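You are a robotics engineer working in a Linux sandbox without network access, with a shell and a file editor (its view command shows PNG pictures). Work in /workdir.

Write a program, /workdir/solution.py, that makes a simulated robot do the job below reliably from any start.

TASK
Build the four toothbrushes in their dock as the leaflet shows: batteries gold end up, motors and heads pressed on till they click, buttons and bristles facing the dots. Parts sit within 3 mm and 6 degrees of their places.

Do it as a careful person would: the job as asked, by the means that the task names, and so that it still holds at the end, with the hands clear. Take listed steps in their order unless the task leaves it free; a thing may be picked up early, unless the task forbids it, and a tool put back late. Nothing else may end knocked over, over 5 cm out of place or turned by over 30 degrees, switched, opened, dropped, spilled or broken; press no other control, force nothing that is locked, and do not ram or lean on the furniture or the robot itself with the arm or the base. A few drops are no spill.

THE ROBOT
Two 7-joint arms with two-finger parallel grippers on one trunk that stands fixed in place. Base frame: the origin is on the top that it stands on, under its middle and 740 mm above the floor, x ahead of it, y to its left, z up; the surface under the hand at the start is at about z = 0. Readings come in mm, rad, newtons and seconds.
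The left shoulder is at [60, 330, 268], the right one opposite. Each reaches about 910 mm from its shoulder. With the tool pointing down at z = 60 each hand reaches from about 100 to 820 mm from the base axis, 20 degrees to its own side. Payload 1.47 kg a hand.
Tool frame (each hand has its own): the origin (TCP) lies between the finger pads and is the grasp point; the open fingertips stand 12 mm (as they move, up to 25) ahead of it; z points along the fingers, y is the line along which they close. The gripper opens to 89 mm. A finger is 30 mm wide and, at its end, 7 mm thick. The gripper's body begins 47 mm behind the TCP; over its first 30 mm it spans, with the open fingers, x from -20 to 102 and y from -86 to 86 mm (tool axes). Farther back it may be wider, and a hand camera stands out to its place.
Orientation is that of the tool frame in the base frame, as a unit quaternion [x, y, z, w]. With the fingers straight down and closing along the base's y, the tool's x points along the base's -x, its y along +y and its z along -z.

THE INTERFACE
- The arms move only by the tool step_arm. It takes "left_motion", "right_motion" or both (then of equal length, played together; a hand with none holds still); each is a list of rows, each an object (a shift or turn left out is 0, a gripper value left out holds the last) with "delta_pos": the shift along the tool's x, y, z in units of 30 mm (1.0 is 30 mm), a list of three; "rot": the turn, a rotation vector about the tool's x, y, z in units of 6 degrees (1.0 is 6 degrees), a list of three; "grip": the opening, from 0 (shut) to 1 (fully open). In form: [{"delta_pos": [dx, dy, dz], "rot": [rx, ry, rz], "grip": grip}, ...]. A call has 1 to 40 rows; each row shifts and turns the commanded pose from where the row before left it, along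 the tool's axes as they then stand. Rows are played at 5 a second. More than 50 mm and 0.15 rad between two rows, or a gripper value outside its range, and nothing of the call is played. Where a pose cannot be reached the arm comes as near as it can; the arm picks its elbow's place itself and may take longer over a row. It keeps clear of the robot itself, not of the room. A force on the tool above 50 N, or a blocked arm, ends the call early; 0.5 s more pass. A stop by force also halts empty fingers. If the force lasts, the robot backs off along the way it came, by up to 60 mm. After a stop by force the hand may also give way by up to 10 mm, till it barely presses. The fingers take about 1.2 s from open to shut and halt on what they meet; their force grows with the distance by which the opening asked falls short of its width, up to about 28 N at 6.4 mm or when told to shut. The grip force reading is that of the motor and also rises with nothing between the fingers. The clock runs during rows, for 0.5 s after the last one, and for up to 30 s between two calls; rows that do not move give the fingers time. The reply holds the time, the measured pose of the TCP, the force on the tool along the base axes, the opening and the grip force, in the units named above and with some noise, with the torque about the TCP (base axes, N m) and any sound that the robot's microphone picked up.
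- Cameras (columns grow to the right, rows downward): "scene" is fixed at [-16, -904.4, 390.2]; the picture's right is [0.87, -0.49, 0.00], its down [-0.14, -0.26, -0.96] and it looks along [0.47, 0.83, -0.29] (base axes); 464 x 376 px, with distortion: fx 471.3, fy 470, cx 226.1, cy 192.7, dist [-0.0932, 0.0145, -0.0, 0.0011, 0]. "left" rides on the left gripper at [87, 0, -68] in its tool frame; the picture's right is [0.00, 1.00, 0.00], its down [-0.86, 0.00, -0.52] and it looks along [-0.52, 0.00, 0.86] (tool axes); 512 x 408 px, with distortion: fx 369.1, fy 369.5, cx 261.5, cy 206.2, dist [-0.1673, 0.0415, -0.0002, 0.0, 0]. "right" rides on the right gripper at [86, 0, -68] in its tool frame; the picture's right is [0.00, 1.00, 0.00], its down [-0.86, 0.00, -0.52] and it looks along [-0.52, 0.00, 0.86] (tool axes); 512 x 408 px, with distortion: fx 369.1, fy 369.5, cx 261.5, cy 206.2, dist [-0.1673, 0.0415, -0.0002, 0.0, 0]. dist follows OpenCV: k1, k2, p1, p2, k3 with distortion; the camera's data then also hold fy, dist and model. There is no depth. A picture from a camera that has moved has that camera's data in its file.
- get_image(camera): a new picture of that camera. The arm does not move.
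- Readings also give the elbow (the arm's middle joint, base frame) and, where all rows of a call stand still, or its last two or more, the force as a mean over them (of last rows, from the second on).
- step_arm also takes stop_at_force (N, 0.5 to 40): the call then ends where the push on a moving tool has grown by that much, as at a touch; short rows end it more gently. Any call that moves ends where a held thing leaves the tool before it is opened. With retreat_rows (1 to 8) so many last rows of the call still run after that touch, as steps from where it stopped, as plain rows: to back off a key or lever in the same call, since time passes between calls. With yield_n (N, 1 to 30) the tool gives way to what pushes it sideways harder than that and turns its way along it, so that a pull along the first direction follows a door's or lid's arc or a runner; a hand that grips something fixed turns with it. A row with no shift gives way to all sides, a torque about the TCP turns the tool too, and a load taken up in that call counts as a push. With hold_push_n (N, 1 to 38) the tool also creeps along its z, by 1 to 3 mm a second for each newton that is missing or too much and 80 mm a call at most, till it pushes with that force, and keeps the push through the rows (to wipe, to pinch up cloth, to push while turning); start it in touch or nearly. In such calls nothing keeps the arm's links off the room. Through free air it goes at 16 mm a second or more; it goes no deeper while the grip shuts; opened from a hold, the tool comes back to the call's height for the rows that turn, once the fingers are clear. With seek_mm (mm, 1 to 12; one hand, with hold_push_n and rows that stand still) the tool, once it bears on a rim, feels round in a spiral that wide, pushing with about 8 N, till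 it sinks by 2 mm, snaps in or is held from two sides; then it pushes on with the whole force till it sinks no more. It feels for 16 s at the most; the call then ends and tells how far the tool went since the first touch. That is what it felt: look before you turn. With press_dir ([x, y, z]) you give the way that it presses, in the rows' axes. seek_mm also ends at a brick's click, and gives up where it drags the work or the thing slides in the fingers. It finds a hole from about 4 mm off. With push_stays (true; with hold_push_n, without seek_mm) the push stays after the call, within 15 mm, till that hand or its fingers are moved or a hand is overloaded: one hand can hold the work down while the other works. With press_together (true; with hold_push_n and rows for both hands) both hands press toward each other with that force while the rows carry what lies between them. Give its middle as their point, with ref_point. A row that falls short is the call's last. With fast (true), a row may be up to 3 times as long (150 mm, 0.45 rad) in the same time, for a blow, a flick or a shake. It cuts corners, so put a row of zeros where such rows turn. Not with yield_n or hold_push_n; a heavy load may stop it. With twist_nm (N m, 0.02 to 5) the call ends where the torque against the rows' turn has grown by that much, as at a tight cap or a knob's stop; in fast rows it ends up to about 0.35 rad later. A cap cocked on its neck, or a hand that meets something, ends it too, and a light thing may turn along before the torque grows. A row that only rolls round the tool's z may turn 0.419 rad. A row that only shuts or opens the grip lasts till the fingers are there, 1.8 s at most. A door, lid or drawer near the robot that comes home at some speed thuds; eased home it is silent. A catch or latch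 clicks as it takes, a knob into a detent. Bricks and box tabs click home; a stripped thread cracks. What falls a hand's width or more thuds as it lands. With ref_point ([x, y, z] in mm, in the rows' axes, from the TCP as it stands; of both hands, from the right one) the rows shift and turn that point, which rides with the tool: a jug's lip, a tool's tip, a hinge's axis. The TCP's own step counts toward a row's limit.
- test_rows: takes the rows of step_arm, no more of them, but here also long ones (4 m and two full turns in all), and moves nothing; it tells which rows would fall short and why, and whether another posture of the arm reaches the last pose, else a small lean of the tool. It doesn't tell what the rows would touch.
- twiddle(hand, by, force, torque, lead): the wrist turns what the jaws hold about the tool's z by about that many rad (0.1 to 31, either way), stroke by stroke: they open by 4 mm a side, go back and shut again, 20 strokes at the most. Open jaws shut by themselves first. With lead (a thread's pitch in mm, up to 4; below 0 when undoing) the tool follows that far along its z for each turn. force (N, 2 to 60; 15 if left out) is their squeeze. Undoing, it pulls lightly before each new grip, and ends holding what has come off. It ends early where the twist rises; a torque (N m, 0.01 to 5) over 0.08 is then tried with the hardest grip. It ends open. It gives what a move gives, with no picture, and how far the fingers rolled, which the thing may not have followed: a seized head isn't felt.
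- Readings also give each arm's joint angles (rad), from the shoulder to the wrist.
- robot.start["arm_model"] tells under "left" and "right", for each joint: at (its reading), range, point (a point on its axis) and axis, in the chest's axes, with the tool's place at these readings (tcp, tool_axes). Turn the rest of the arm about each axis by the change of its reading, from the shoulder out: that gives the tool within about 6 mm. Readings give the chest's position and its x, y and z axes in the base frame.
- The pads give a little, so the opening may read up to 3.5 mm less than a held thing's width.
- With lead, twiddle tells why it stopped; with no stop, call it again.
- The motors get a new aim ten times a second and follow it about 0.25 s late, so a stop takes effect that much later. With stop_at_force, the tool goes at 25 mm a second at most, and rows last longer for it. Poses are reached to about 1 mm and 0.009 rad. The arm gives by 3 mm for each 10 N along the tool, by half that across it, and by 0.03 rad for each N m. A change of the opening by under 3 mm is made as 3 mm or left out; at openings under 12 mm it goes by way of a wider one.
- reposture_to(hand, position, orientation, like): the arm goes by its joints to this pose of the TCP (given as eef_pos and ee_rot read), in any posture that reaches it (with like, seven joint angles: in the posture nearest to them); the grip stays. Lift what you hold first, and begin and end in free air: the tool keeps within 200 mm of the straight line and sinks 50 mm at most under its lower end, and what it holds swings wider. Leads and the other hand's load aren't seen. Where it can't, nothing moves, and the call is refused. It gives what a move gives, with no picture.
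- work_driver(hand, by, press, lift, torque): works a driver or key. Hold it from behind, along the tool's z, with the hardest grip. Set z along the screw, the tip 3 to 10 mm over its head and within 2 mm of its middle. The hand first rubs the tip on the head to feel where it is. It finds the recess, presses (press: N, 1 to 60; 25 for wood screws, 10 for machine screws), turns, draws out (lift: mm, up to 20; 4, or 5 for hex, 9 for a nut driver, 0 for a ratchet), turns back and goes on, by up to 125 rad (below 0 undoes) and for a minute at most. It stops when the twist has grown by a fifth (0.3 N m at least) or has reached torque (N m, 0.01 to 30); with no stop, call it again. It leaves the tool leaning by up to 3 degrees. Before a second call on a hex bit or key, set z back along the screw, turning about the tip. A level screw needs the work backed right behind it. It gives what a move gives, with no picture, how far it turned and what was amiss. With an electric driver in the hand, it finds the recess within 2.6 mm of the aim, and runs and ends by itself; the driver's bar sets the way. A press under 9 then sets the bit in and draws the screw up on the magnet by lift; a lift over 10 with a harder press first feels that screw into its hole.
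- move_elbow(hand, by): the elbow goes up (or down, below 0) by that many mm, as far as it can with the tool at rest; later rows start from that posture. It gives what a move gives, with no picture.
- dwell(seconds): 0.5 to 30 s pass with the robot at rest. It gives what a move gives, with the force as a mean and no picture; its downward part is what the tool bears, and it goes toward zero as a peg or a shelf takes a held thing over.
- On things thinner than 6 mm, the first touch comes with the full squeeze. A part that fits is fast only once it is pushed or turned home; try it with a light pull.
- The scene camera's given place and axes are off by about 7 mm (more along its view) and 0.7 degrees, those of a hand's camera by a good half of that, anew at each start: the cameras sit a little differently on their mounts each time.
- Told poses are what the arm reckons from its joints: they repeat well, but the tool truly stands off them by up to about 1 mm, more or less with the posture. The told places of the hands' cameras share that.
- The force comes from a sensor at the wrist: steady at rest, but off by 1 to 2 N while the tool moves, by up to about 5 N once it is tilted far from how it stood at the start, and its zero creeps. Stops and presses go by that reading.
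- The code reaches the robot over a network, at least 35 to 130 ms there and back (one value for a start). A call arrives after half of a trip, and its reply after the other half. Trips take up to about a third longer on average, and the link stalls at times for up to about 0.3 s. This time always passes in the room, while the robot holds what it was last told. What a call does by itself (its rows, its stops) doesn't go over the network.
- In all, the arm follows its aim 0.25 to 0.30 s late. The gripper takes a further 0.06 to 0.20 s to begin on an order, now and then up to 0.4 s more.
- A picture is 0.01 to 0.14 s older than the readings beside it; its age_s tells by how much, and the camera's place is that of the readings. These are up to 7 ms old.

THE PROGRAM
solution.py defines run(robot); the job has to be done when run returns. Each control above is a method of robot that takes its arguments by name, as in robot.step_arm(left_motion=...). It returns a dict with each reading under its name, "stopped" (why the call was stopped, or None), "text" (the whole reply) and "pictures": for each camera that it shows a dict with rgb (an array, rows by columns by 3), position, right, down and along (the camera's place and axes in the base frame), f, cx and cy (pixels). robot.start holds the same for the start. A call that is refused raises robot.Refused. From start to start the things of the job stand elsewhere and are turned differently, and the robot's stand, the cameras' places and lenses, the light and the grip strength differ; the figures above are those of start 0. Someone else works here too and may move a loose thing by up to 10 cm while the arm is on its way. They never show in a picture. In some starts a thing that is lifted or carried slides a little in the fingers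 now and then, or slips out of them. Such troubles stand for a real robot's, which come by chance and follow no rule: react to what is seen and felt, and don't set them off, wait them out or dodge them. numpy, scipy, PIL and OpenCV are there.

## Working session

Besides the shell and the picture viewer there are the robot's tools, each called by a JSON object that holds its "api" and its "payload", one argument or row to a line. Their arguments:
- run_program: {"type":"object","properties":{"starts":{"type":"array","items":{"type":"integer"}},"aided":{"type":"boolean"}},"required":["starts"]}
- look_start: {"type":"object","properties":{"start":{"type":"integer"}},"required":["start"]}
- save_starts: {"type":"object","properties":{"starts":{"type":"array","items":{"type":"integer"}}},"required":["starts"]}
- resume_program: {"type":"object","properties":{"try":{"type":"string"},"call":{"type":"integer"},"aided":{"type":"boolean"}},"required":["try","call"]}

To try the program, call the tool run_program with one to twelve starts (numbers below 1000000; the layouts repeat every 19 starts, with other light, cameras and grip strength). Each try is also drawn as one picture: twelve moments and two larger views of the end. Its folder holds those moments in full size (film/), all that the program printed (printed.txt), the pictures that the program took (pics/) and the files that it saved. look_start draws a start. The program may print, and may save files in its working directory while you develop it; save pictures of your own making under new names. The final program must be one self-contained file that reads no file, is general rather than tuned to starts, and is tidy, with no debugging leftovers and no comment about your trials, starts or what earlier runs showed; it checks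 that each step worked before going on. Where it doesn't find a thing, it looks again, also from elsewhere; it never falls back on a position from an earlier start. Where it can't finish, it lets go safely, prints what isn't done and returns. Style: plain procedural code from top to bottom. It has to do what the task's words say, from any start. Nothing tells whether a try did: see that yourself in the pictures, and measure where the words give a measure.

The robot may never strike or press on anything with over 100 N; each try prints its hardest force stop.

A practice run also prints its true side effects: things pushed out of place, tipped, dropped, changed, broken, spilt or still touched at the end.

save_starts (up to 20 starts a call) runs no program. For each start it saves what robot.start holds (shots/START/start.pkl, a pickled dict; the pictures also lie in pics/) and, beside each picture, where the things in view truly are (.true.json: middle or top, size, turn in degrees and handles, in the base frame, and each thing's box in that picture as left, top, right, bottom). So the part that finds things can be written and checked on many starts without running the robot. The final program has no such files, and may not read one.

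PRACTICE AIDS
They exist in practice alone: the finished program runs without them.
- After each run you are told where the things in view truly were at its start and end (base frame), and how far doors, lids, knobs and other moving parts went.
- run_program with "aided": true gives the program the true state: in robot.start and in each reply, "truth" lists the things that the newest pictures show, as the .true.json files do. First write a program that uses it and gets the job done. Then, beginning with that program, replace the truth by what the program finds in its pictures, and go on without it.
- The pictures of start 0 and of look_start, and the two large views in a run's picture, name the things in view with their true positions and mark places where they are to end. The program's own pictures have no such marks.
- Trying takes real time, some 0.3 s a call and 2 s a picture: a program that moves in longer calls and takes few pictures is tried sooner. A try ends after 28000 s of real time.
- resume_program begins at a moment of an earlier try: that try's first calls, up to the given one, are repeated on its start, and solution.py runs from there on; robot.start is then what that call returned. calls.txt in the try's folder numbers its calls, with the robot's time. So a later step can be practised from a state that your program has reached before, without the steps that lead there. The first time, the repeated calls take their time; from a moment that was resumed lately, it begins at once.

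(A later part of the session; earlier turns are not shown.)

```bash
cd /workdir && wc -l src/*.py dev/*.py && cat src/10_head.py src/20_pictures.py
```

```text
   166 src/10_head.py
   210 src/20_pictures.py
   349 src/30_find.py
   252 src/40_arm.py
   141 src/50_look.py
   181 src/60_plan.py
   196 src/70_steps.py
    24 src/90_run.py
    40 dev/base.py
    18 dev/c1.py
    34 dev/c2.py
    13 dev/c3.py
    20 dev/cal0.py
    25 dev/cal1.py
    30 dev/cal2.py
    27 dev/cal3.py
    51 dev/cam.py
    44 dev/dock.py
    32 dev/f1.py
    19 dev/f2.py
    19 dev/g1.py
    16 dev/g2.py
    12 dev/h0.py
    23 dev/h1.py
     9 dev/h2.py
    59 dev/kin.py
    20 dev/lib.py
    41 dev/m1.py
    17 dev/m2.py
    22 dev/m3.py
    12 dev/mktruth.py
    15 dev/mont.py
    12 dev/p1.py
     7 dev/q1.py
     5 dev/sheet.py
    22 dev/t1.py
    26 dev/t2.py
    20 dev/t3.py
    32 dev/t4.py
    40 dev/t5.py
    13 dev/t6.py
    62 dev/trace.py
  2376 total
"""Builds four toothbrushes in their dock, in the order of the leaflet.

Lengths are in mm and angles in degrees, in the base frame unless a name says otherwise.
A pose is a point p and a rotation matrix R. A part's p is the middle of its lower end,
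its z axis runs to its upper end, and its x axis points to the button or the bristles.
"""
import itertools
from collections import namedtuple

import cv2
import numpy as np
from scipy.optimize import least_squares, linear_sum_assignment
from scipy.spatial.distance import cdist
from scipy.spatial.transform import Rotation

# ---------------------------------------------------------------- the things

COLOURS = ('blue', 'pink', 'orange', 'teal')
RING_FOR = {'blue': 'yellow', 'pink': 'green', 'orange': 'purple', 'teal': 'red'}

# A part is a row of cylinders. 'ends' tells which of their end faces show, 'shift' moves one off the axis.
Band = namedtuple('Band', 'low high radius paint ends shift', defaults=(None, (False, True), (0, 0)))
BOTH, LOWER, NEITHER = (True, True), (True, False), (False, False)
SHAPES = {
    'handle': [Band(0, 78, 12.5, 'own', BOTH)],
    'battery': [Band(0, 34.5, 7, 'black', LOWER), Band(34.5, 48.5, 7, 'gold')],
    'motor': [Band(0, 37, 12.5, 'own', LOWER), Band(37, 46, 12.5, 'white'), Band(46, 56, 5.5), Band(56, 74, 1.7)],
    'ring': [Band(0, 9, 10.3, 'own', BOTH)],
    'head': [Band(0, 10, 6.5, 'own', LOWER), Band(10, 17.5, 6.5, 'white', NEITHER), Band(17.5, 48, 4.7, 'white', NEITHER),
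             Band(48, 76, 4.5), Band(51, 74, 5.5, 'own', BOTH, (6.3, 0))],
}
BODY = {'handle': 78, 'battery': 48.5, 'motor': 46, 'ring': 9, 'head': 76}  # the length that a part rests on
BUTTON = 24  # how far up the motor its button is

# How a part is gripped: its width, the stretch that the pads may bear on, and how far above its lower end
# the pads should best end and must end at least for it to go into its place.
Grip = namedtuple('Grip', 'width low high best least')
GRIPS = {'handle': Grip(25, 15, 78, 45, 14), 'battery': Grip(14, 10, 48, 28, 14), 'motor': Grip(25, 8, 46, 22, 5),
         'ring': Grip(20.6, 0, 9, 1.5, -1), 'head': Grip(11.5, 48, 76, 34, 20)}
HOVER = 50  # how far above a grip the hand takes its last look

# Heights at a part's place: of its seat, of the rim that it must pass, of what the fingers would meet
# and of the top of all that stands there; and what shows of the thing that takes it.
Place = namedtuple('Place', 'seat rim shoulder top target')
PLACES = {
    'handle': Place(20, 48, 48, 48, [Band(48, 48, 13.3)]),
    'battery': Place(62, 98, 98, 98, [Band(60, 98, 12.5), Band(98, 98, 8)]),
    'motor': Place(98, 111, 98, 112, [Band(70, 98, 12.5, ends=NEITHER), Band(98, 110.5, 7)]),
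    'ring': Place(144, 154, 144, 172, [Band(125, 144, 12.5), Band(144, 154, 5.5), Band(154, 172, 1.7)]),
    'head': Place(154, 172, 153, 172, [Band(135, 144, 12.5, ends=NEITHER), Band(144, 153, 10.3), Band(154, 172, 1.7)]),
}

# The dock's frame lies on its top, amid the holes; the dots are toward its -x.
HOLES = np.array([[0, 90., 0], [0, 30, 0], [0, -30, 0], [0, -90, 0]])
DOTS = HOLES - [34, 0, 0]
BOARD_TOP, DOCK_TOP = 12, 48
LEAFLET_WIDTH, LEAFLET_HEIGHT, LEAFLET_LEAN = 420, 265, 0.466
CLUTTER = 92  # no loose part stands taller
# The battery cups, ring pegs and head pegs, in the frame of the board's top.
FIXTURES = [Band(0, height, radius, shift=(x, side * y)) for y in (190, 252, 314, 376)
            for x, side, radius, height in ((-45, 1, 12.7, 12), (-85, -1, 5, 9), (0, -1, 2, 16))]
# The robot's own posts and their flanges.
POSTS = [Band(0, 330, 48, shift=(60, y)) for y in (-330, 330)] + [Band(0, 110, 55), Band(0, 110, 40, shift=(45, 0))]
FLANGES = [Band(0, 14, 62.5, shift=(60, y)) for y in (-330, 330)]

# The ranges of hue, saturation and value of each paint in white light.
PAINTS = {
    'blue': ((211, 225), (.45, 1), (.2, 9)),
    'teal': ((163, 190), (.42, 1), (.2, 9)),
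    'green': ((88, 135), (.32, 1), (.2, 9)),
    'purple': ((257, 285), (.32, 1), (.22, 9)),
    'pink': ((-32, -3), (.24, .42), (.38, 9)),
    'red': ((-5, 8), (.52, 1), (.26, 9)),
    'orange': ((16, 24), (.60, 1), (.28, 9)),
    'yellow': ((45, 58), (.50, 1), (.5, 9)),
    'gold': ((36, 44), (.48, 1), (.3, 9)),
    'wood': ((27, 38), (.24, .5), (.45, 9)),
    'black': ((-180, 180), (0, 1), (0, .18)),
    'white': ((-180, 180), (0, .12), (.78, 9)),
}

FAINT, CLEAR = 0.13, 0.25  # scores of a part that may be there, and of one that is

S = {}  # what is known: the robot, its last readings, the cameras' corrections and the things
RANDOM = np.random.default_rng(0)
SIDE, OTHER = {'left': 1, 'right': -1}, {'left': 'right', 'right': 'left'}
UP = np.array([0., 0, 1])
DOWN = np.diag([-1., 1, -1])


class Trouble(Exception):
    """A step did not work out."""


# ---------------------------------------------------------------- geometry

def unit(v):
    return v / np.maximum(np.linalg.norm(v, axis=-1, keepdims=True), 1e-9)


def turn(axis, radians):
    """Rotation matrices about one axis, for one angle or many."""
    k = np.cross(np.eye(3), unit(np.array(axis, float)))
    radians = np.asarray(radians, float)[..., None, None]
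    return np.eye(3) + np.sin(radians) * k + (1 - np.cos(radians)) * (k @ k)


def about_y(degrees):
    return turn([0, 1, 0], np.radians(degrees))


def about_z(degrees):
    return turn(UP, np.radians(degrees))


def heading(v):
    return np.degrees(np.arctan2(v[..., 1], v[..., 0]))


def wrap(degrees):
    return (degrees + 180) % 360 - 180


def circle(n):
    return about_z(np.arange(n) * 360 / n)[:, :, 0]


def grid(*ranges):
    return np.stack(np.meshgrid(*ranges, indexing='ij'), -1).astype(float)


def ground(X):
    """Height of what lies under these points: table, board or dock."""
    on_board = (np.abs((X - S['board'][0]) @ S['board'][1])[..., :2] < [157, 422]).all(-1)
    on_dock = (np.abs((X - S['dock'][0]) @ S['dock'][1] + [8, 0, 0])[..., :2] < [42, 125]).all(-1)
    return np.where(on_dock, DOCK_TOP, on_board * BOARD_TOP)


def middle(part):
    return part['p'] + part['R'][:, 2] * BODY[part['kind']] / 2


def tilt_of(part):
    return np.degrees(np.arccos(np.clip(part['R'][2, 2], -1, 1)))


def name(part):
    return f"{part['colour']} {part['kind']}"


def others(part=None):
    """The parts whose places are known, but for this one."""
    return [other for other in S['parts'] if other['state'] in ('loose', 'docked') and other is not part]


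def climb(score, x, spread, rounds, brood=20):
    """Improves each row of x by random steps that shrink; gives the rows and their scores."""
    rows = np.arange(len(x))
    for k in range(rounds):
        steps = RANDOM.normal(size=(len(x), brood, x.shape[1])) * (np.arange(brood) > 0)[:, None]
        trial = x[:, None] + steps * spread[:, None] * 0.75 ** k
        scores = score(trial.reshape(-1, x.shape[1])).reshape(len(x), brood)
        x = trial[rows, scores.argmax(1)]
    return x, scores.max(1)


# ---------------------------------------------------------------- pictures

def fingertip(opening):
    """How far the fingertips stand ahead of the TCP."""
    return 55 * np.sqrt(1 - ((opening - 17.9) / 110) ** 2) - 30


def make_view(picture, hand, tool, opening):
    view = {'hand': hand, 'tool': tool, 'opening': opening, 'paints': {}, 'dist': np.array(picture['dist'], float),
            'lens': (picture['f'], picture['fy'], picture['cx'], picture['cy']),
            'told_p': np.array(picture['position'], float),
            'told_R': Rotation.from_matrix(np.stack([picture[k] for k in ('right', 'down', 'along')], 1)).as_matrix(),
            'rgb': cv2.GaussianBlur(picture['rgb'].astype(np.float32) / 255, (0, 0), 0.6)}
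    view['lab'] = cv2.cvtColor(view['rgb'], cv2.COLOR_RGB2Lab)
    return mount(view, S['mount'][hand])


def mount(view, correction):
    """Puts the camera where it truly sits: a shift (mm) and a turn (0.01 rad) in its own axes."""
    view['p'] = view['told_p'] + view['told_R'] @ correction[:3]
    view['R'] = view['told_R'] @ Rotation.from_rotvec(correction[3:] / 100).as_matrix()
    return view


def project(view, X):
    P = (X - view['p']) @ view['R']
    depth = np.maximum(P[..., 2], 1e-3)
    x, y = np.clip(P[..., 0] / depth, -1.5, 1.5), np.clip(P[..., 1] / depth, -1.5, 1.5)
    k1, k2, p1, p2 = view['dist'][:4]
    fx, fy, cx, cy = view['lens']
    r2 = x * x + y * y
    gain = 1 + r2 * (k1 + k2 * r2)
    return np.stack([fx * (x * gain + 2 * p1 * x * y + p2 * (r2 + 2 * x * x)) + cx,
                     fy * (y * gain + p1 * (r2 + 2 * y * y) + 2 * p2 * x * y) + cy], -1)


def on_level(view, pixels, z):
    """Where the rays through these pixels meet a level plane."""
    fx, fy, cx, cy = view['lens']
    lens = np.array([[fx, 0, cx], [0, fy, cy], [0, 0, 1]])
    xy = cv2.undistortPointsIter(pixels[:, None], lens, view['dist'], None, None, (cv2.TERM_CRITERIA_COUNT, 20, 0))
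    rays = np.c_[xy[:, 0], np.ones(len(xy))] @ view['R'].T
    return view['p'] + rays * ((z - view['p'][2]) / rays[:, 2:])


def sample(image, pixels):
    """The image at these pixels, zero outside it."""
    flat = pixels.reshape(-1, pixels.shape[-2], 2).astype(np.float32)
    return cv2.remap(image, flat, None, cv2.INTER_LINEAR).reshape(pixels.shape[:-1] + image.shape[2:])


def unlike(view, paint):
    """How far each pixel's colour is from that paint: 0 within its ranges, about 0.5 for quite another colour."""
    if paint not in view['paints']:
        hue, saturation, value = cv2.split(cv2.cvtColor(view['rgb'] / S['white'][view['hand']], cv2.COLOR_RGB2HSV))
        hues, saturations, values = PAINTS[paint]
        angle = np.radians(np.maximum(np.abs(wrap(hue - sum(hues) / 2)) - (hues[1] - hues[0]) / 2, 0))
        along, across = saturation * np.cos(angle), saturation * np.sin(angle)
        view['paints'][paint] = np.sqrt((along - np.clip(along, *saturations)) ** 2 + (1.5 * across) ** 2
                                        + (value - np.clip(value, *values)) ** 2).astype(np.float32)
    return view['paints'][paint]


def paint_map(view, paint):
    """How much each pixel looks like that paint, from 0 to 1."""
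    return np.clip(1 - unlike(view, paint) / {'black': 0.6, 'wood': 0.12}.get(paint, 0.2), 0, 1)


def blank(image, view, X, rim):
    """Blanks the convex outline of these points, and a rim of so many pixels."""
    if ((X - view['p']) @ view['R'][:, 2]).min() > 5:
        hull = cv2.convexHull(project(view, X).round().astype(np.int32))
        cv2.fillConvexPoly(image, hull, 0)
        if rim:
            cv2.polylines(image, [hull], True, 0, 2 * rim)


def band_points(part, band):
    ends = np.array([[[*band.shift, band.low]], [[*band.shift, band.high]]])
    return (ends + band.radius * circle(16)).reshape(-1, 3) @ part['R'].T + part['p']


def open_to_view(view, known=(), fingers=True):
    """1 where a picture shows neither the fingers nor one of the known parts, else 0."""
    image = np.ones(view['rgb'].shape[:2], np.float32)
    p, R = view['tool']
    half, tip = view['opening'] / 2, fingertip(view['opening'])
    for side in (-1, 1) if fingers else ():
        for box in (((-15, 15), (half, half + 7), (tip, tip - 42)), ((-9, 9), (half, half + 13), (tip - 10, tip - 42)),
                    ((-15, 15), (half, half + 20), (tip - 38, -50))):
            blank(image, view, (grid(*box).reshape(-1, 3) * [1, side, 1]) @ R.T + p, 4)
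    for part in known:
        for band in SHAPES[part['kind']]:
            blank(image, view, band_points(part, band), 1)
    return image


def from_above(views, images, masks, X):
    """Mean of the views' images at a grid of points; places that few views show count for less."""
    total, count = 0, 0.5
    for view, image, mask in zip(views, images, masks):
        pixels = project(view, X)
        total, count = total + sample(image * mask, pixels), count + sample(mask, pixels)
    return total / count


def find_edges(view, X, across, reach):
    """The strongest edge near each point, sought along 'across': its pixel, the search direction, its strength."""
    pixels = project(view, X)
    normal = unit(project(view, X + 0.1 * across) - pixels)
    steps = np.arange(-reach - 1.5, reach + 1.51, 0.5)
    line = pixels[:, None] + steps[:, None] * normal[:, None]
    profile = sum(sample(view['lab'], line + k * (normal[:, None, ::-1] * [1, -1])) for k in (-1, 0, 1)) / 3
    slope = np.linalg.norm(profile[:, 4:] - profile[:, :-4], axis=2)
    before, here, after, steps = slope[:, :-2], slope[:, 1:-1], slope[:, 2:], steps[3:-3]
    peak = (here >= before) & (here >= after)
    best = (np.arange(len(X)), np.argmax(peak * here * np.exp(-0.7 * (steps / reach) ** 2), 1))
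    bend = np.maximum(2 * here[best] - before[best] - after[best], 1e-6)
    offset = steps[best[1]] + 0.25 * np.clip((after[best] - before[best]) / bend, -1, 1)
    height, width = view['lab'].shape[:2]
    inside = ((line > 1) & (line < [width - 2, height - 2])).all((1, 2))
    return pixels + offset[:, None] * normal, normal, here[best] * peak.any(1) * inside


# ---------------------------------------------------------------- the dock and the cameras

def match_dock(view, centre, span, yaws, heights, mm):
    """Best match of the dock's top in one picture: its score and the dock's pose."""
    template = np.zeros((104, 270), np.float32)
    template[10:94, 10:260] = 1
    for hole in HOLES:
        cv2.circle(template, (int(hole[1]) + 135, 60), 13, 0, -1)
        cv2.circle(template, (int(hole[1]) + 135, 26), 8, 0.6, -1)
    template = cv2.resize(template, None, fx=1 / mm, fy=1 / mm, interpolation=cv2.INTER_AREA)
    plan = grid(np.arange(-60 - span, 44 + span, mm), np.arange(-135 - span, 135 + span, mm), [0])[:, :, 0]
    plan[..., :2] += (mm - 1) / 2
    light = np.ascontiguousarray(view['lab'][..., 0])
    best = (-1, None)
    for R, dz in itertools.product(about_z(yaws), heights):
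        pixels = project(view, plan @ R.T + centre + dz * UP).astype(np.float32)
        flat = cv2.remap(light, pixels, None, cv2.INTER_LINEAR, borderMode=cv2.BORDER_REPLICATE)
        _, score, _, (column, row) = cv2.minMaxLoc(cv2.matchTemplate(flat, template, cv2.TM_CCOEFF_NORMED))
        if score > best[0]:
            best = (score, (centre + R @ [row * mm - span, column * mm - span, dz], R))
    return best


def dock_marks(view, dock, mask):
    """The holes and dots that a picture shows whole: their places on the dock and their pixels."""
    ring = circle(32)
    design = np.c_[ring[:, :2], np.ones(len(ring))]
    marks, pixels = [], []
    for mark, nominal in [(hole, 13.3) for hole in HOLES] + [(dot, 8.0) for dot in DOTS]:
        centre, radius = dock[0] + dock[1] @ mark, nominal
        for reach in (6, 3, 2):
            edge, _, strength = find_edges(view, centre + radius * ring, ring, reach)
            radial = ((on_level(view, edge, centre[2]) - centre) * ring).sum(1) - radius
            usable = weight = (strength > 4) * (sample(mask, edge) > 0.9) * 1.0
            for scale in (2, 1, 0.5, 0.3):
                x = np.linalg.lstsq(design * weight[:, None], radial * weight, rcond=None)[0]
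                weight = usable / np.sqrt(1 + ((radial - design @ x) / scale) ** 4)
            centre, radius = centre + [x[0], x[1], 0], radius + x[2]
        if (weight > 0.7).mean() > 0.8 and abs(radius - nominal) < 1.5:
            marks.append(mark)
            pixels.append(project(view, centre))
    return np.array(marks), np.array(pixels)


def calibrate(hand, views):
    """Finds how this hand's camera sits on its mount, and the dock's pose, from pictures of the dock; tells if it could."""
    centre, R = S['dock']
    seen = []
    for view in views:
        score, dock = match_dock(view, centre, 36, heading(R[:, 0]) + np.arange(-3, 4, 3), range(-16, 17, 4), 1)
        marks, pixels = dock_marks(view, dock, open_to_view(view))
        if score > 0.6 and len(marks) >= 3:
            seen.append((view, marks, pixels))
    if len(seen) < 4:
        return False

    def misfit(x):
        errors = [project(mount(view, x[:6]), marks @ about_z(x[9]).T + x[6:9]) - pixels for view, marks, pixels in seen]
        return np.concatenate([e.ravel() for e in errors] + [0.01 * x[:6]])

    x = least_squares(misfit, np.r_[np.zeros(6), centre, heading(R[:, 0])], loss='soft_l1', f_scale=0.5).x
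    S['mount'][hand] = x[:6]
    S['dock'] = (np.array([x[6], x[7], DOCK_TOP]), about_z(x[9]))
    for view in views:
        mount(view, x[:6])
    return True


def balance(hand, views):
    """Takes the camera's exposure and colour cast from the grey mat."""
    mat = grid(np.linspace(-140, 140, 20), np.linspace(-400, 400, 40), [0]).reshape(-1, 3)
    mat = mat @ S['board'][1].T + S['board'][0]
    mat = mat[ground(mat) == BOARD_TOP]
    greys = [sample(view['rgb'], project(view, mat))[sample(open_to_view(view), project(view, mat)) > 0.99]
             for view in views]
    S['white'][hand] = (np.median(np.concatenate(greys), 0) / [0.51, 0.525, 0.55]).astype(np.float32)


def read_dots(views):
    """The colour of the dot beside each hole."""
    dots = (DOTS[:, None] + 4 * circle(8)) @ S['dock'][1].T + S['dock'][0]
    masks = [open_to_view(view) for view in views]
    votes = [from_above(views, [paint_map(view, colour) for view in views], masks, dots).mean(1) for colour in COLOURS]
    return [COLOURS[i] for i in linear_sum_assignment(-np.array(votes).T)[1]]
```

```bash
cd /workdir && cat src/30_find.py
```

```text
# ---------------------------------------------------------------- finding things

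def outline(band, p, R, eye, count=6):
    """Points round a band as seen from the eye, for many poses: places, outward directions, lengths in view."""
    axis, foot = R[:, None, :, 2], (p + R[:, :, :2] @ band.shift)[:, None]
    along = ((eye - foot) * axis).sum(2, keepdims=True)
    near = eye - foot - along * axis + 1e-6
    graze = np.arccos(np.minimum(band.radius / np.linalg.norm(near, axis=2, keepdims=True), 0.95))
    near = unit(near)
    beside = np.cross(axis, near)
    share = (np.arange(count)[:, None] + 0.5) / count
    points, tangents, outward = [], [], []
    for side in (-1, 1):
        radial = np.cos(graze) * near + side * np.sin(graze) * beside + 0 * share
        points.append(foot + band.radius * radial + (band.low + share * (band.high - band.low)) * axis)
        tangents.append(axis * (band.high - band.low) + 0 * share)
        outward.append(radial)
    for side, height, shows in zip((-1, 1), (band.low, band.high), band.ends):
        facing = side * (along - height) > 0
        angle = np.where(facing & shows, np.pi + (2 * share - 1) * (np.pi - graze), (2 * share - 1) * graze)
        radial = np.cos(angle) * near + np.sin(angle) * beside
        points.append(foot + band.radius * radial + height * axis)
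        tangents.append(np.cross(axis, radial) * np.pi * band.radius)
        outward.append(np.where(facing & (not shows), -radial, radial) + side * axis)
    points, tangents, outward = (np.concatenate(a, 1) for a in (points, tangents, outward))
    normal = np.cross(tangents, unit(points - eye))
    sign = np.sign((normal * outward).sum(2, keepdims=True))
    return points, unit(normal) * sign, np.linalg.norm(normal, axis=2)


def likeness(kind, colour, p, R, views, masks, soft=2.0):
    """How well the part's paints lie inside its outline and not outside, for many poses; 1 is perfect."""
    total, count = np.zeros(len(p)), np.full(len(p), 0.5)
    for view, mask in zip(views, masks):
        rows = np.flatnonzero(sample(view['lab'], project(view, p + R[:, :, 2] * BODY[kind] / 2)[:, None]).any((1, 2)))
        gain, seen, whole = 0, 0, 0
        for band in SHAPES[kind] if len(rows) else ():
            if band.paint:
                image = unlike(view, colour if band.paint == 'own' else band.paint)
                points, normal, length = outline(band, p[rows], R[rows], view['p'], 5)
                inner = project(view, points - normal * min(soft, 0.35 * band.radius, 2 if kind == 'ring' else soft))
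                outer = project(view, points + normal * soft)
                length = length * (0.4 if band.paint == 'white' else 1)
                weight = length * sample(mask, inner)
                inside, outside = sample(image, inner), 0.4 + (sample(image, outer) - 0.4) * sample(mask, outer)
                gain += (weight * (outside - inside) / (outside + 2 * inside + 0.08)).sum(1)
                seen, whole = seen + weight.sum(1), whole + length.sum(1)
        if len(rows):
            total[rows] += gain / whole
            count[rows] += seen / whole
    return total / count


def resting(kind, x):
    """Poses of a part at rest, from rows of: x and y of its middle, heading, tilt, roll and the ground's height."""
    R = about_z(x[:, 2]) @ about_y(x[:, 3]) @ about_z(x[:, 4])
    centre = x[:, :3] * [1, 1, 0]
    rise = np.abs(R[:, 2, 2])
    centre[:, 2] = x[:, 5] + rise * BODY[kind] / 2 + np.sqrt(1 - rise ** 2) * SHAPES[kind][0].radius
    return centre - R[:, :, 2] * BODY[kind] / 2, R


def plan_grid(centre, half_size, z, mm):
    return grid(np.arange(-half_size[0], half_size[0], mm) + centre[0],
                np.arange(-half_size[1], half_size[1], mm) + centre[1], [z])[:, :, 0]


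def may_hold_part(X):
    """False for points inside the robot's posts, the leaflet or the towel."""
    ok = np.ones(X.shape[:-1], bool)
    for post in POSTS + FLANGES:
        ok &= np.linalg.norm(X[..., :2] - post.shift, axis=-1) > post.radius
    local = (X - S['leaflet'][0]) @ S['leaflet'][1]
    ok &= (local[..., 0] < LEAFLET_LEAN * local[..., 2]) | (np.abs(local[..., 1]) > LEAFLET_WIDTH / 2)
    for outline_xy in S['cloths']:
        cover = np.zeros((400, 800), np.float32)
        cv2.fillPoly(cover, [(outline_xy[:, ::-1] / 2.5 + [400, 50]).astype(np.int32)], 1)
        ok &= sample(cover, X[..., 1::-1] / 2.5 + [400, 50]) < 0.5
    return ok


def search(part, views, centre, half_size):
    """The likeliest pose of a part in a region of the table, where no other known part is, and its score."""
    kind, colour = part['kind'], part['colour']
    masks = [open_to_view(view, others(part)) for view in views]
    for view, mask in zip(views, masks):
        for dot in DOTS:
            blank(mask, view, (dot + 9 * circle(12)) @ S['dock'][1].T + S['dock'][0], 1)
    band = SHAPES[kind][-1 if kind == 'head' else 0]
    height = (band.low + band.high) / 2
    plan = plan_grid(centre, half_size, 0, 3)
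    plan[..., 2] = ground(plan)

    def grounds_near(X):
        return ground(X[:, None] + (3 if kind == 'ring' else 8) * circle(4))

    def layer(band, z):
        images = [paint_map(view, colour if band.paint == 'own' else band.paint) for view in views]
        paint = from_above(views, images, masks, plan + z * UP)
        return cv2.GaussianBlur(paint, (0, 0), band.radius / 5) - cv2.GaussianBlur(paint, (0, 0), band.radius / 1.5)

    standing = layer(band, height) + (layer(SHAPES[kind][1], 44) if kind == 'battery' else 0)
    ways = [(standing, [0], 20), (layer(band, band.radius), [90], 14), (layer(band, 0.7 * (height + band.radius)), [30, 55], 5)]
    if kind in ('battery', 'motor'):
        ways.append((layer(band, BODY[kind] - height), [180], 8))
    starts = []
    for paint, tilts, count in ways:
        peaks = np.argwhere((paint == cv2.dilate(paint, np.ones((5, 5)))) & (paint > 0.03) & may_hold_part(plan))
        peaks = plan[tuple(peaks[np.argsort(-paint[tuple(peaks.T)])[:count]].T)]
        for tilt in tilts:
            yaws = range(0, 360, 20) if 0 < tilt < 180 or kind == 'head' else [0]
            for yaw, roll in itertools.product(yaws, (0, 90, 180, 270) if kind == 'head' and tilt else [0]):
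                offset = about_z(yaw) @ about_y(tilt) @ about_z(roll) @ [*band.shift, height - BODY[kind] / 2]
                for spot, levels in zip(peaks - offset, grounds_near(peaks - offset)):
                    starts += [[*spot[:2], yaw, tilt, roll, level] for level in set(levels)]
    if not starts:
        return {'score': 0}

    def score(x, soft):
        p, R = resting(kind, x)
        centres = p + R[:, :, 2] * BODY[kind] / 2
        possible = may_hold_part(centres[:, None])[:, 0] & (grounds_near(centres) == x[:, 5:]).any(1)
        for decoy in S['decoys']:
            possible &= np.linalg.norm(centres - decoy, axis=1) > 20
        at_step = np.ptp(ground(centres[:, None] + 0.5 * max(BODY[kind], 24) * circle(8)), axis=1) > 0
        doubt = np.where(x[:, 3] % 90 == 0, 0, np.where(at_step, 0.05, 0.25))
        doubt += (kind == 'head') * 0.2 * (x[:, 3] != 0)
        return likeness(kind, colour, p, R, views, masks, soft) * (1 - doubt) * possible

    x = np.array(starts)
    scores = score(x, 4)
    way = np.where(x[:, 3] % 90 == 0, x[:, 3], 45)
    x = np.concatenate([x[way == w][np.argsort(-scores[way == w])[:6]] for w in np.unique(way)])
    for soft, step, keep in ((3.5, 1, 6), (2, 0.5, 3), (2, 0.2, 1)):
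        spread = step * np.array([[5, 5, 12 * (kind == 'head' or tilt % 180 != 0), 10 * (tilt % 90 != 0), 0, 0]
                                  for tilt in x[:, 3]])
        x, scores = climb(lambda rows: score(rows, soft), x, spread, 5)
        x = x[np.argsort(-scores)[:keep]]
        slides = np.c_[about_z(x[:, 2])[:, :2, 0], np.zeros((len(x), 4))] * BODY[kind] * step
        trials = x[:, None] + slides[:, None] * np.repeat(np.linspace(-0.4, 0.4, 17), 2)[:, None]
        trials[:, ::2, 5] = np.where(x[:, 5:] == 0, BOARD_TOP, 0)
        scores = score(trials.reshape(-1, 6), soft).reshape(len(x), -1)
        x, scores = trials[np.arange(len(x)), scores.argmax(1)], scores.max(1)
    p, R = resting(kind, x)
    return {'p': p[0], 'R': R[0], 'score': scores[0]}


def fit_edges(bands, p, R, views, masks, axes, give, reaches=(6, 3, 2)):
    """Moves a pose till the bands' outlines lie on the pictures' edges.

    'give' tells how far it may be off: mm along the columns of 'axes' and degrees about them, at the bands' middle.
    Gives the pose and the share of the outline that found its edge."""
    pivot = p + R[:, 2] * (bands[0].low + bands[-1].high) / 2
    give = np.array(give, float) * np.repeat([1, np.pi / 180], 3)
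    x, agreed = np.zeros(6), 0

    def moved(x):
        spin = Rotation.from_rotvec(axes @ (x * give)[3:]).as_matrix()
        return pivot + spin @ (p - pivot) + axes @ (x * give)[:3], spin @ R

    for reach in reaches:
        p_now, R_now = moved(x)
        edges = []
        for view, mask in zip(views, masks):
            lines = [outline(band, p_now[None], R_now[None], view['p'], 16) for band in bands]
            points, normal, length = (np.concatenate([line[i][0] for line in lines]) for i in range(3))
            pixels, across, strength = find_edges(view, points, normal, reach)
            shown = np.sqrt(np.minimum(length / 30, 2)) * (sample(mask, project(view, points)) > 0.9)
            edges.append((view, (points - p_now) @ R_now, pixels, across, shown, np.clip(strength / 8 - 0.3, 0, 1)))
        shown, clear = (np.concatenate([edge[i] for edge in edges]) for i in (4, 5))

        def errors(x):
            p_try, R_try = moved(x)
            return np.concatenate([((project(view, local @ R_try.T + p_try) - pixels) * across).sum(1)
                                   for view, local, pixels, across, _, _ in edges])

        for scale in reach * np.array([1, 0.5, 0.3, 0.25]):
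            error = errors(x)
            slope = np.stack([errors(x + 0.01 * step) - error for step in np.eye(6)], 1) / 0.01
            weight = shown * clear / (1 + (error / scale) ** 2) / 1.5
            x += np.linalg.lstsq(np.r_[slope * weight[:, None], np.eye(6)], -np.r_[error * weight, x], rcond=None)[0]
        agreed = (shown ** 2 * clear * (np.abs(errors(x)) < 1)).sum() / max((shown ** 2).sum(), 1e-6)
    return *moved(x), agreed


def find_leaflet(views):
    """The middle of the leaflet's foot and the way it leans, from where it hides the wooden table."""
    masks = [open_to_view(view) for view in views]
    woods = [paint_map(view, 'wood') for view in views]
    half = LEAFLET_WIDTH / 2
    foot = grid([0], np.linspace(-half + 8, half - 8, 30), [0]).reshape(-1, 3)
    sides = np.array([[LEAFLET_LEAN * z, side * half, z] for side in (-1, 1) for z in range(4, 60, 6)])
    outward = np.r_[np.tile([-1, 0, 0], (len(foot), 1)), np.sign(sides) * [0, 1, 0]]

    def score(x, soft):
        frames = about_z(x[:, 2]).transpose(0, 2, 1)
        outer, inner = ((np.r_[foot, sides] + k * soft * outward) @ frames + x[:, None] * [1, 1, 0] for k in (1, -1))
        return (from_above(views, woods, masks, outer) - from_above(views, woods, masks, inner)).mean(1)

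    centre, R = S['board']
    x = grid(np.arange(165, 260, 6), np.arange(-120, 121, 12), np.arange(-12, 13, 3)).reshape(-1, 3)
    x = np.c_[((x * [1, 1, 0]) @ R.T + centre)[:, :2], x[:, 2] + heading(R[:, 0])]
    x = x[np.argsort(-score(x, 8))[:6]]
    x, scores = climb(lambda rows: score(rows, 3), x, np.tile([4, 10, 1.5], (len(x), 1)), 10, 40)
    best = x[scores.argmax()]
    return best * [1, 1, 0], about_z(best[2])


def find_cloths(views):
    """Outlines of the patches of a part's colour that are too large for a part."""
    X = plan_grid(S['board'][0], (420, 660), 15, 3)
    masks = [open_to_view(view) for view in views]
    cloths = []
    for colour in COLOURS:
        patch = (from_above(views, [paint_map(view, colour) for view in views], masks, X) > 0.35).astype(np.uint8)
        patch = cv2.morphologyEx(patch, cv2.MORPH_CLOSE, np.ones((2, 2)))
        patch = cv2.morphologyEx(patch, cv2.MORPH_OPEN, cv2.getStructuringElement(cv2.MORPH_ELLIPSE, (19, 19)))
        for contour in cv2.findContours(patch, cv2.RETR_EXTERNAL, cv2.CHAIN_APPROX_SIMPLE)[0]:
            cloths.append(X[contour[:, 0, 1], contour[:, 0, 0], :2])
    return cloths


def find_parts(views, parts):
    """Finds these parts anywhere on the table, the clearest first, so that no two share a place."""
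    for part in parts:
        part['state'] = 'lost'
    region = (S['board'][0], (400, 620))
    guesses = [search(part, views, *region) for part in parts]
    while max(guess['score'] for guess in guesses) > FAINT:
        best = int(np.argmax([guess['score'] for guess in guesses]))
        parts[best].update(guesses[best], state='loose')
        guesses[best] = {'score': 0}
        for i, guess in enumerate(guesses):
            if guess['score'] and np.linalg.norm(middle({**parts[i], **guess}) - middle(parts[best])) < 60:
                guesses[i] = search(parts[i], views, *region)


def refine(part, views, give=2):
    """Fits a loose part's pose to the edges in these pictures."""
    masks = [open_to_view(view, others(part)) for view in views]
    if abs(part['R'][2, 2]) > 0.9999:
        gives = (give, give, 0.2, 0, 0, 5 * give * (part['kind'] == 'head'))
    else:
        gives = (give, give, 0.7 * give, *[(4 if part['kind'] == 'ring' else 1.5) * give] * 3)
    part['p'], part['R'], _ = fit_edges(SHAPES[part['kind']], part['p'], part['R'], views, masks, np.eye(3), gives)


def shows(part, views, fingers=True):
    """How well these pictures show the part in its pose."""
    masks = [open_to_view(view, others(part), fingers) for view in views]
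    return likeness(part['kind'], part['colour'], part['p'][None], part['R'][None], views, masks)[0]


def turn_over(part):
    part['p'], part['R'] = part['p'] + part['R'][:, 2] * BODY[part['kind']], part['R'] @ np.diag([1, -1, -1])


def bore_shows(handle, views, known):
    """How clearly the pictures show a bore in the handle's upper end: above 0 if they do, 0 if that end is hidden."""
    end, radial = handle['p'] + 78 * handle['R'][:, 2], circle(32) @ handle['R'].T
    total, count = 0, 0.05
    for view in views:
        facing = unit(view['p'] - end) @ handle['R'][:, 2]
        seen = sample(open_to_view(view, known), project(view, end + 8 * radial))
        if facing > 0.3:
            inner, outer = (sample(view['lab'], project(view, end + radius * radial)) for radius in (6, 10))
            contrast = np.median(np.linalg.norm(inner - outer, axis=1))
            total, count = total + facing * seen.mean() * np.clip(contrast / 5 - 1, -1, 1), count + facing * seen.mean()
    return total / count


def fit_held(part, view):
    """Finds how the held part sits in the fingers."""
    tool_p, tool_R = view['tool']
    mask = open_to_view(view, fingers=False)
    foot, turned = part['grasp']['in_hand']
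    p, R = tool_p + tool_R @ foot, tool_R @ turned
    pivot = p + R[:, 2] * (GRIPS[part['kind']].low + GRIPS[part['kind']].high) / 2

    def slid(x):
        spin = turn(tool_R[:, 1], np.radians(x[:, 2]))
        return pivot + spin @ (p - pivot) + x[:, :2] @ tool_R[:, ::2].T, spin @ R

    def score(x):
        doubt = np.minimum(np.linalg.norm(x / [2, 2, 4], axis=1), 2) * 0.04
        return likeness(part['kind'], part['colour'], *slid(x), [view], [mask], 1) * (1 - doubt)

    x = grid(np.arange(-9, 10, 3), np.arange(-9, 22, 3), np.arange(-32, 33, 8)).reshape(-1, 3)
    x = np.r_[np.zeros((1, 3)), x[np.argsort(-score(x))[:5]]]
    x, scores = climb(score, x, np.tile([1.5, 1.5, 3], (len(x), 1)), 8)
    best = x[scores.argmax()]
    kept = np.linalg.norm(best / [2, 2, 4]) < 1
    (p,), (R,) = slid(np.zeros((1, 3)) if kept else best[None])
    p, R, _ = fit_edges(SHAPES[part['kind']], p, R, [view], [mask], tool_R, (1, 0.5, 1, 0.5, 2, 0))
    part['p'], part['R'], part['grasp']['in_hand'] = p, R, ((p - tool_p) @ tool_R, tool_R.T @ R)
    return scores.max()


def fit_dock(views):
    """Fits the dock's pose to its dots and open holes, and tells how well they agree with the pictures."""
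    filled = {part['hole'] for part in others() if part['state'] == 'docked'}
    marks = [Band(0, 0, 8, shift=dot[:2]) for dot in DOTS]
    marks += [Band(0, 0, 13.3, shift=HOLES[hole, :2]) for hole in range(4) if hole not in filled]
    masks = [open_to_view(view, others() + [S['held']] * bool(S['held'])) for view in views]
    p, R, agreed = fit_edges(marks, *S['dock'], views, masks, np.eye(3), (2, 2, 0, 0, 0, 1), (8, 4, 2))
    if agreed > 0.4:
        shift_dock(p, R)
    return agreed > 0.4


def shift_dock(p, R):
    spin = R @ S['dock'][1].T
    for part in others():
        if part['state'] == 'docked':
            part['p'], part['R'] = p + spin @ (part['p'] - S['dock'][0]), spin @ part['R']
    S['dock'] = (p, R)


def place_of(part, z):
    """The point at this height over the part's hole."""
    return (S['dock'][0] + S['dock'][1] @ HOLES[part['hole']]) * [1, 1, 0] + z * UP


def fit_target(part, view, guess):
    """Where the thing stands that the held part is to go on or in."""
    mask = open_to_view(view, [part] + [other for other in others() if other['hole'] != part['hole']])
    p, _, agreed = fit_edges(PLACES[part['kind']].target, guess, np.eye(3), [view], [mask], np.eye(3), (1, 1, 0, 0, 0, 0))
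    return p if agreed > 0.3 else guess


def button_bearing(motor, view):
    """The heading of a standing motor's button, or None if the picture does not show it."""
    mask = open_to_view(view)
    body = [Band(5, 37, 12.5, ends=NEITHER), Band(37, 46, 12.5)]
    p, _, _ = fit_edges(body, motor['p'], np.eye(3), [view], [open_to_view(view, fingers=False)], np.eye(3), (1, 1, 0.3, 0, 0, 0))
    bearings = heading(view['p'] - p) + np.arange(-70, 70.1, 0.5)
    image = unlike(view, motor['colour'])

    def mean_on(radius, proud):
        across = radius * circle(24)[:, :2]
        X = np.c_[np.sqrt(12.5 ** 2 - across[:, 0] ** 2) if not proud else np.full(24, 14.2), across + [0, BUTTON]]
        pixels = project(view, X @ about_z(bearings).transpose(0, 2, 1) + p)
        return (sample(image, pixels) * sample(mask, pixels)).sum(1) / (sample(mask, pixels).sum(1) + 1)

    score = (mean_on(3, True) + mean_on(4, True)) / 2 - (mean_on(5.5, False) + mean_on(6.5, False)) / 2
    peak = score > 0.7 * score.max()
    return np.average(bearings[peak], weights=score[peak] - 0.7 * score.max()) if score.max() > 0.04 else None
```

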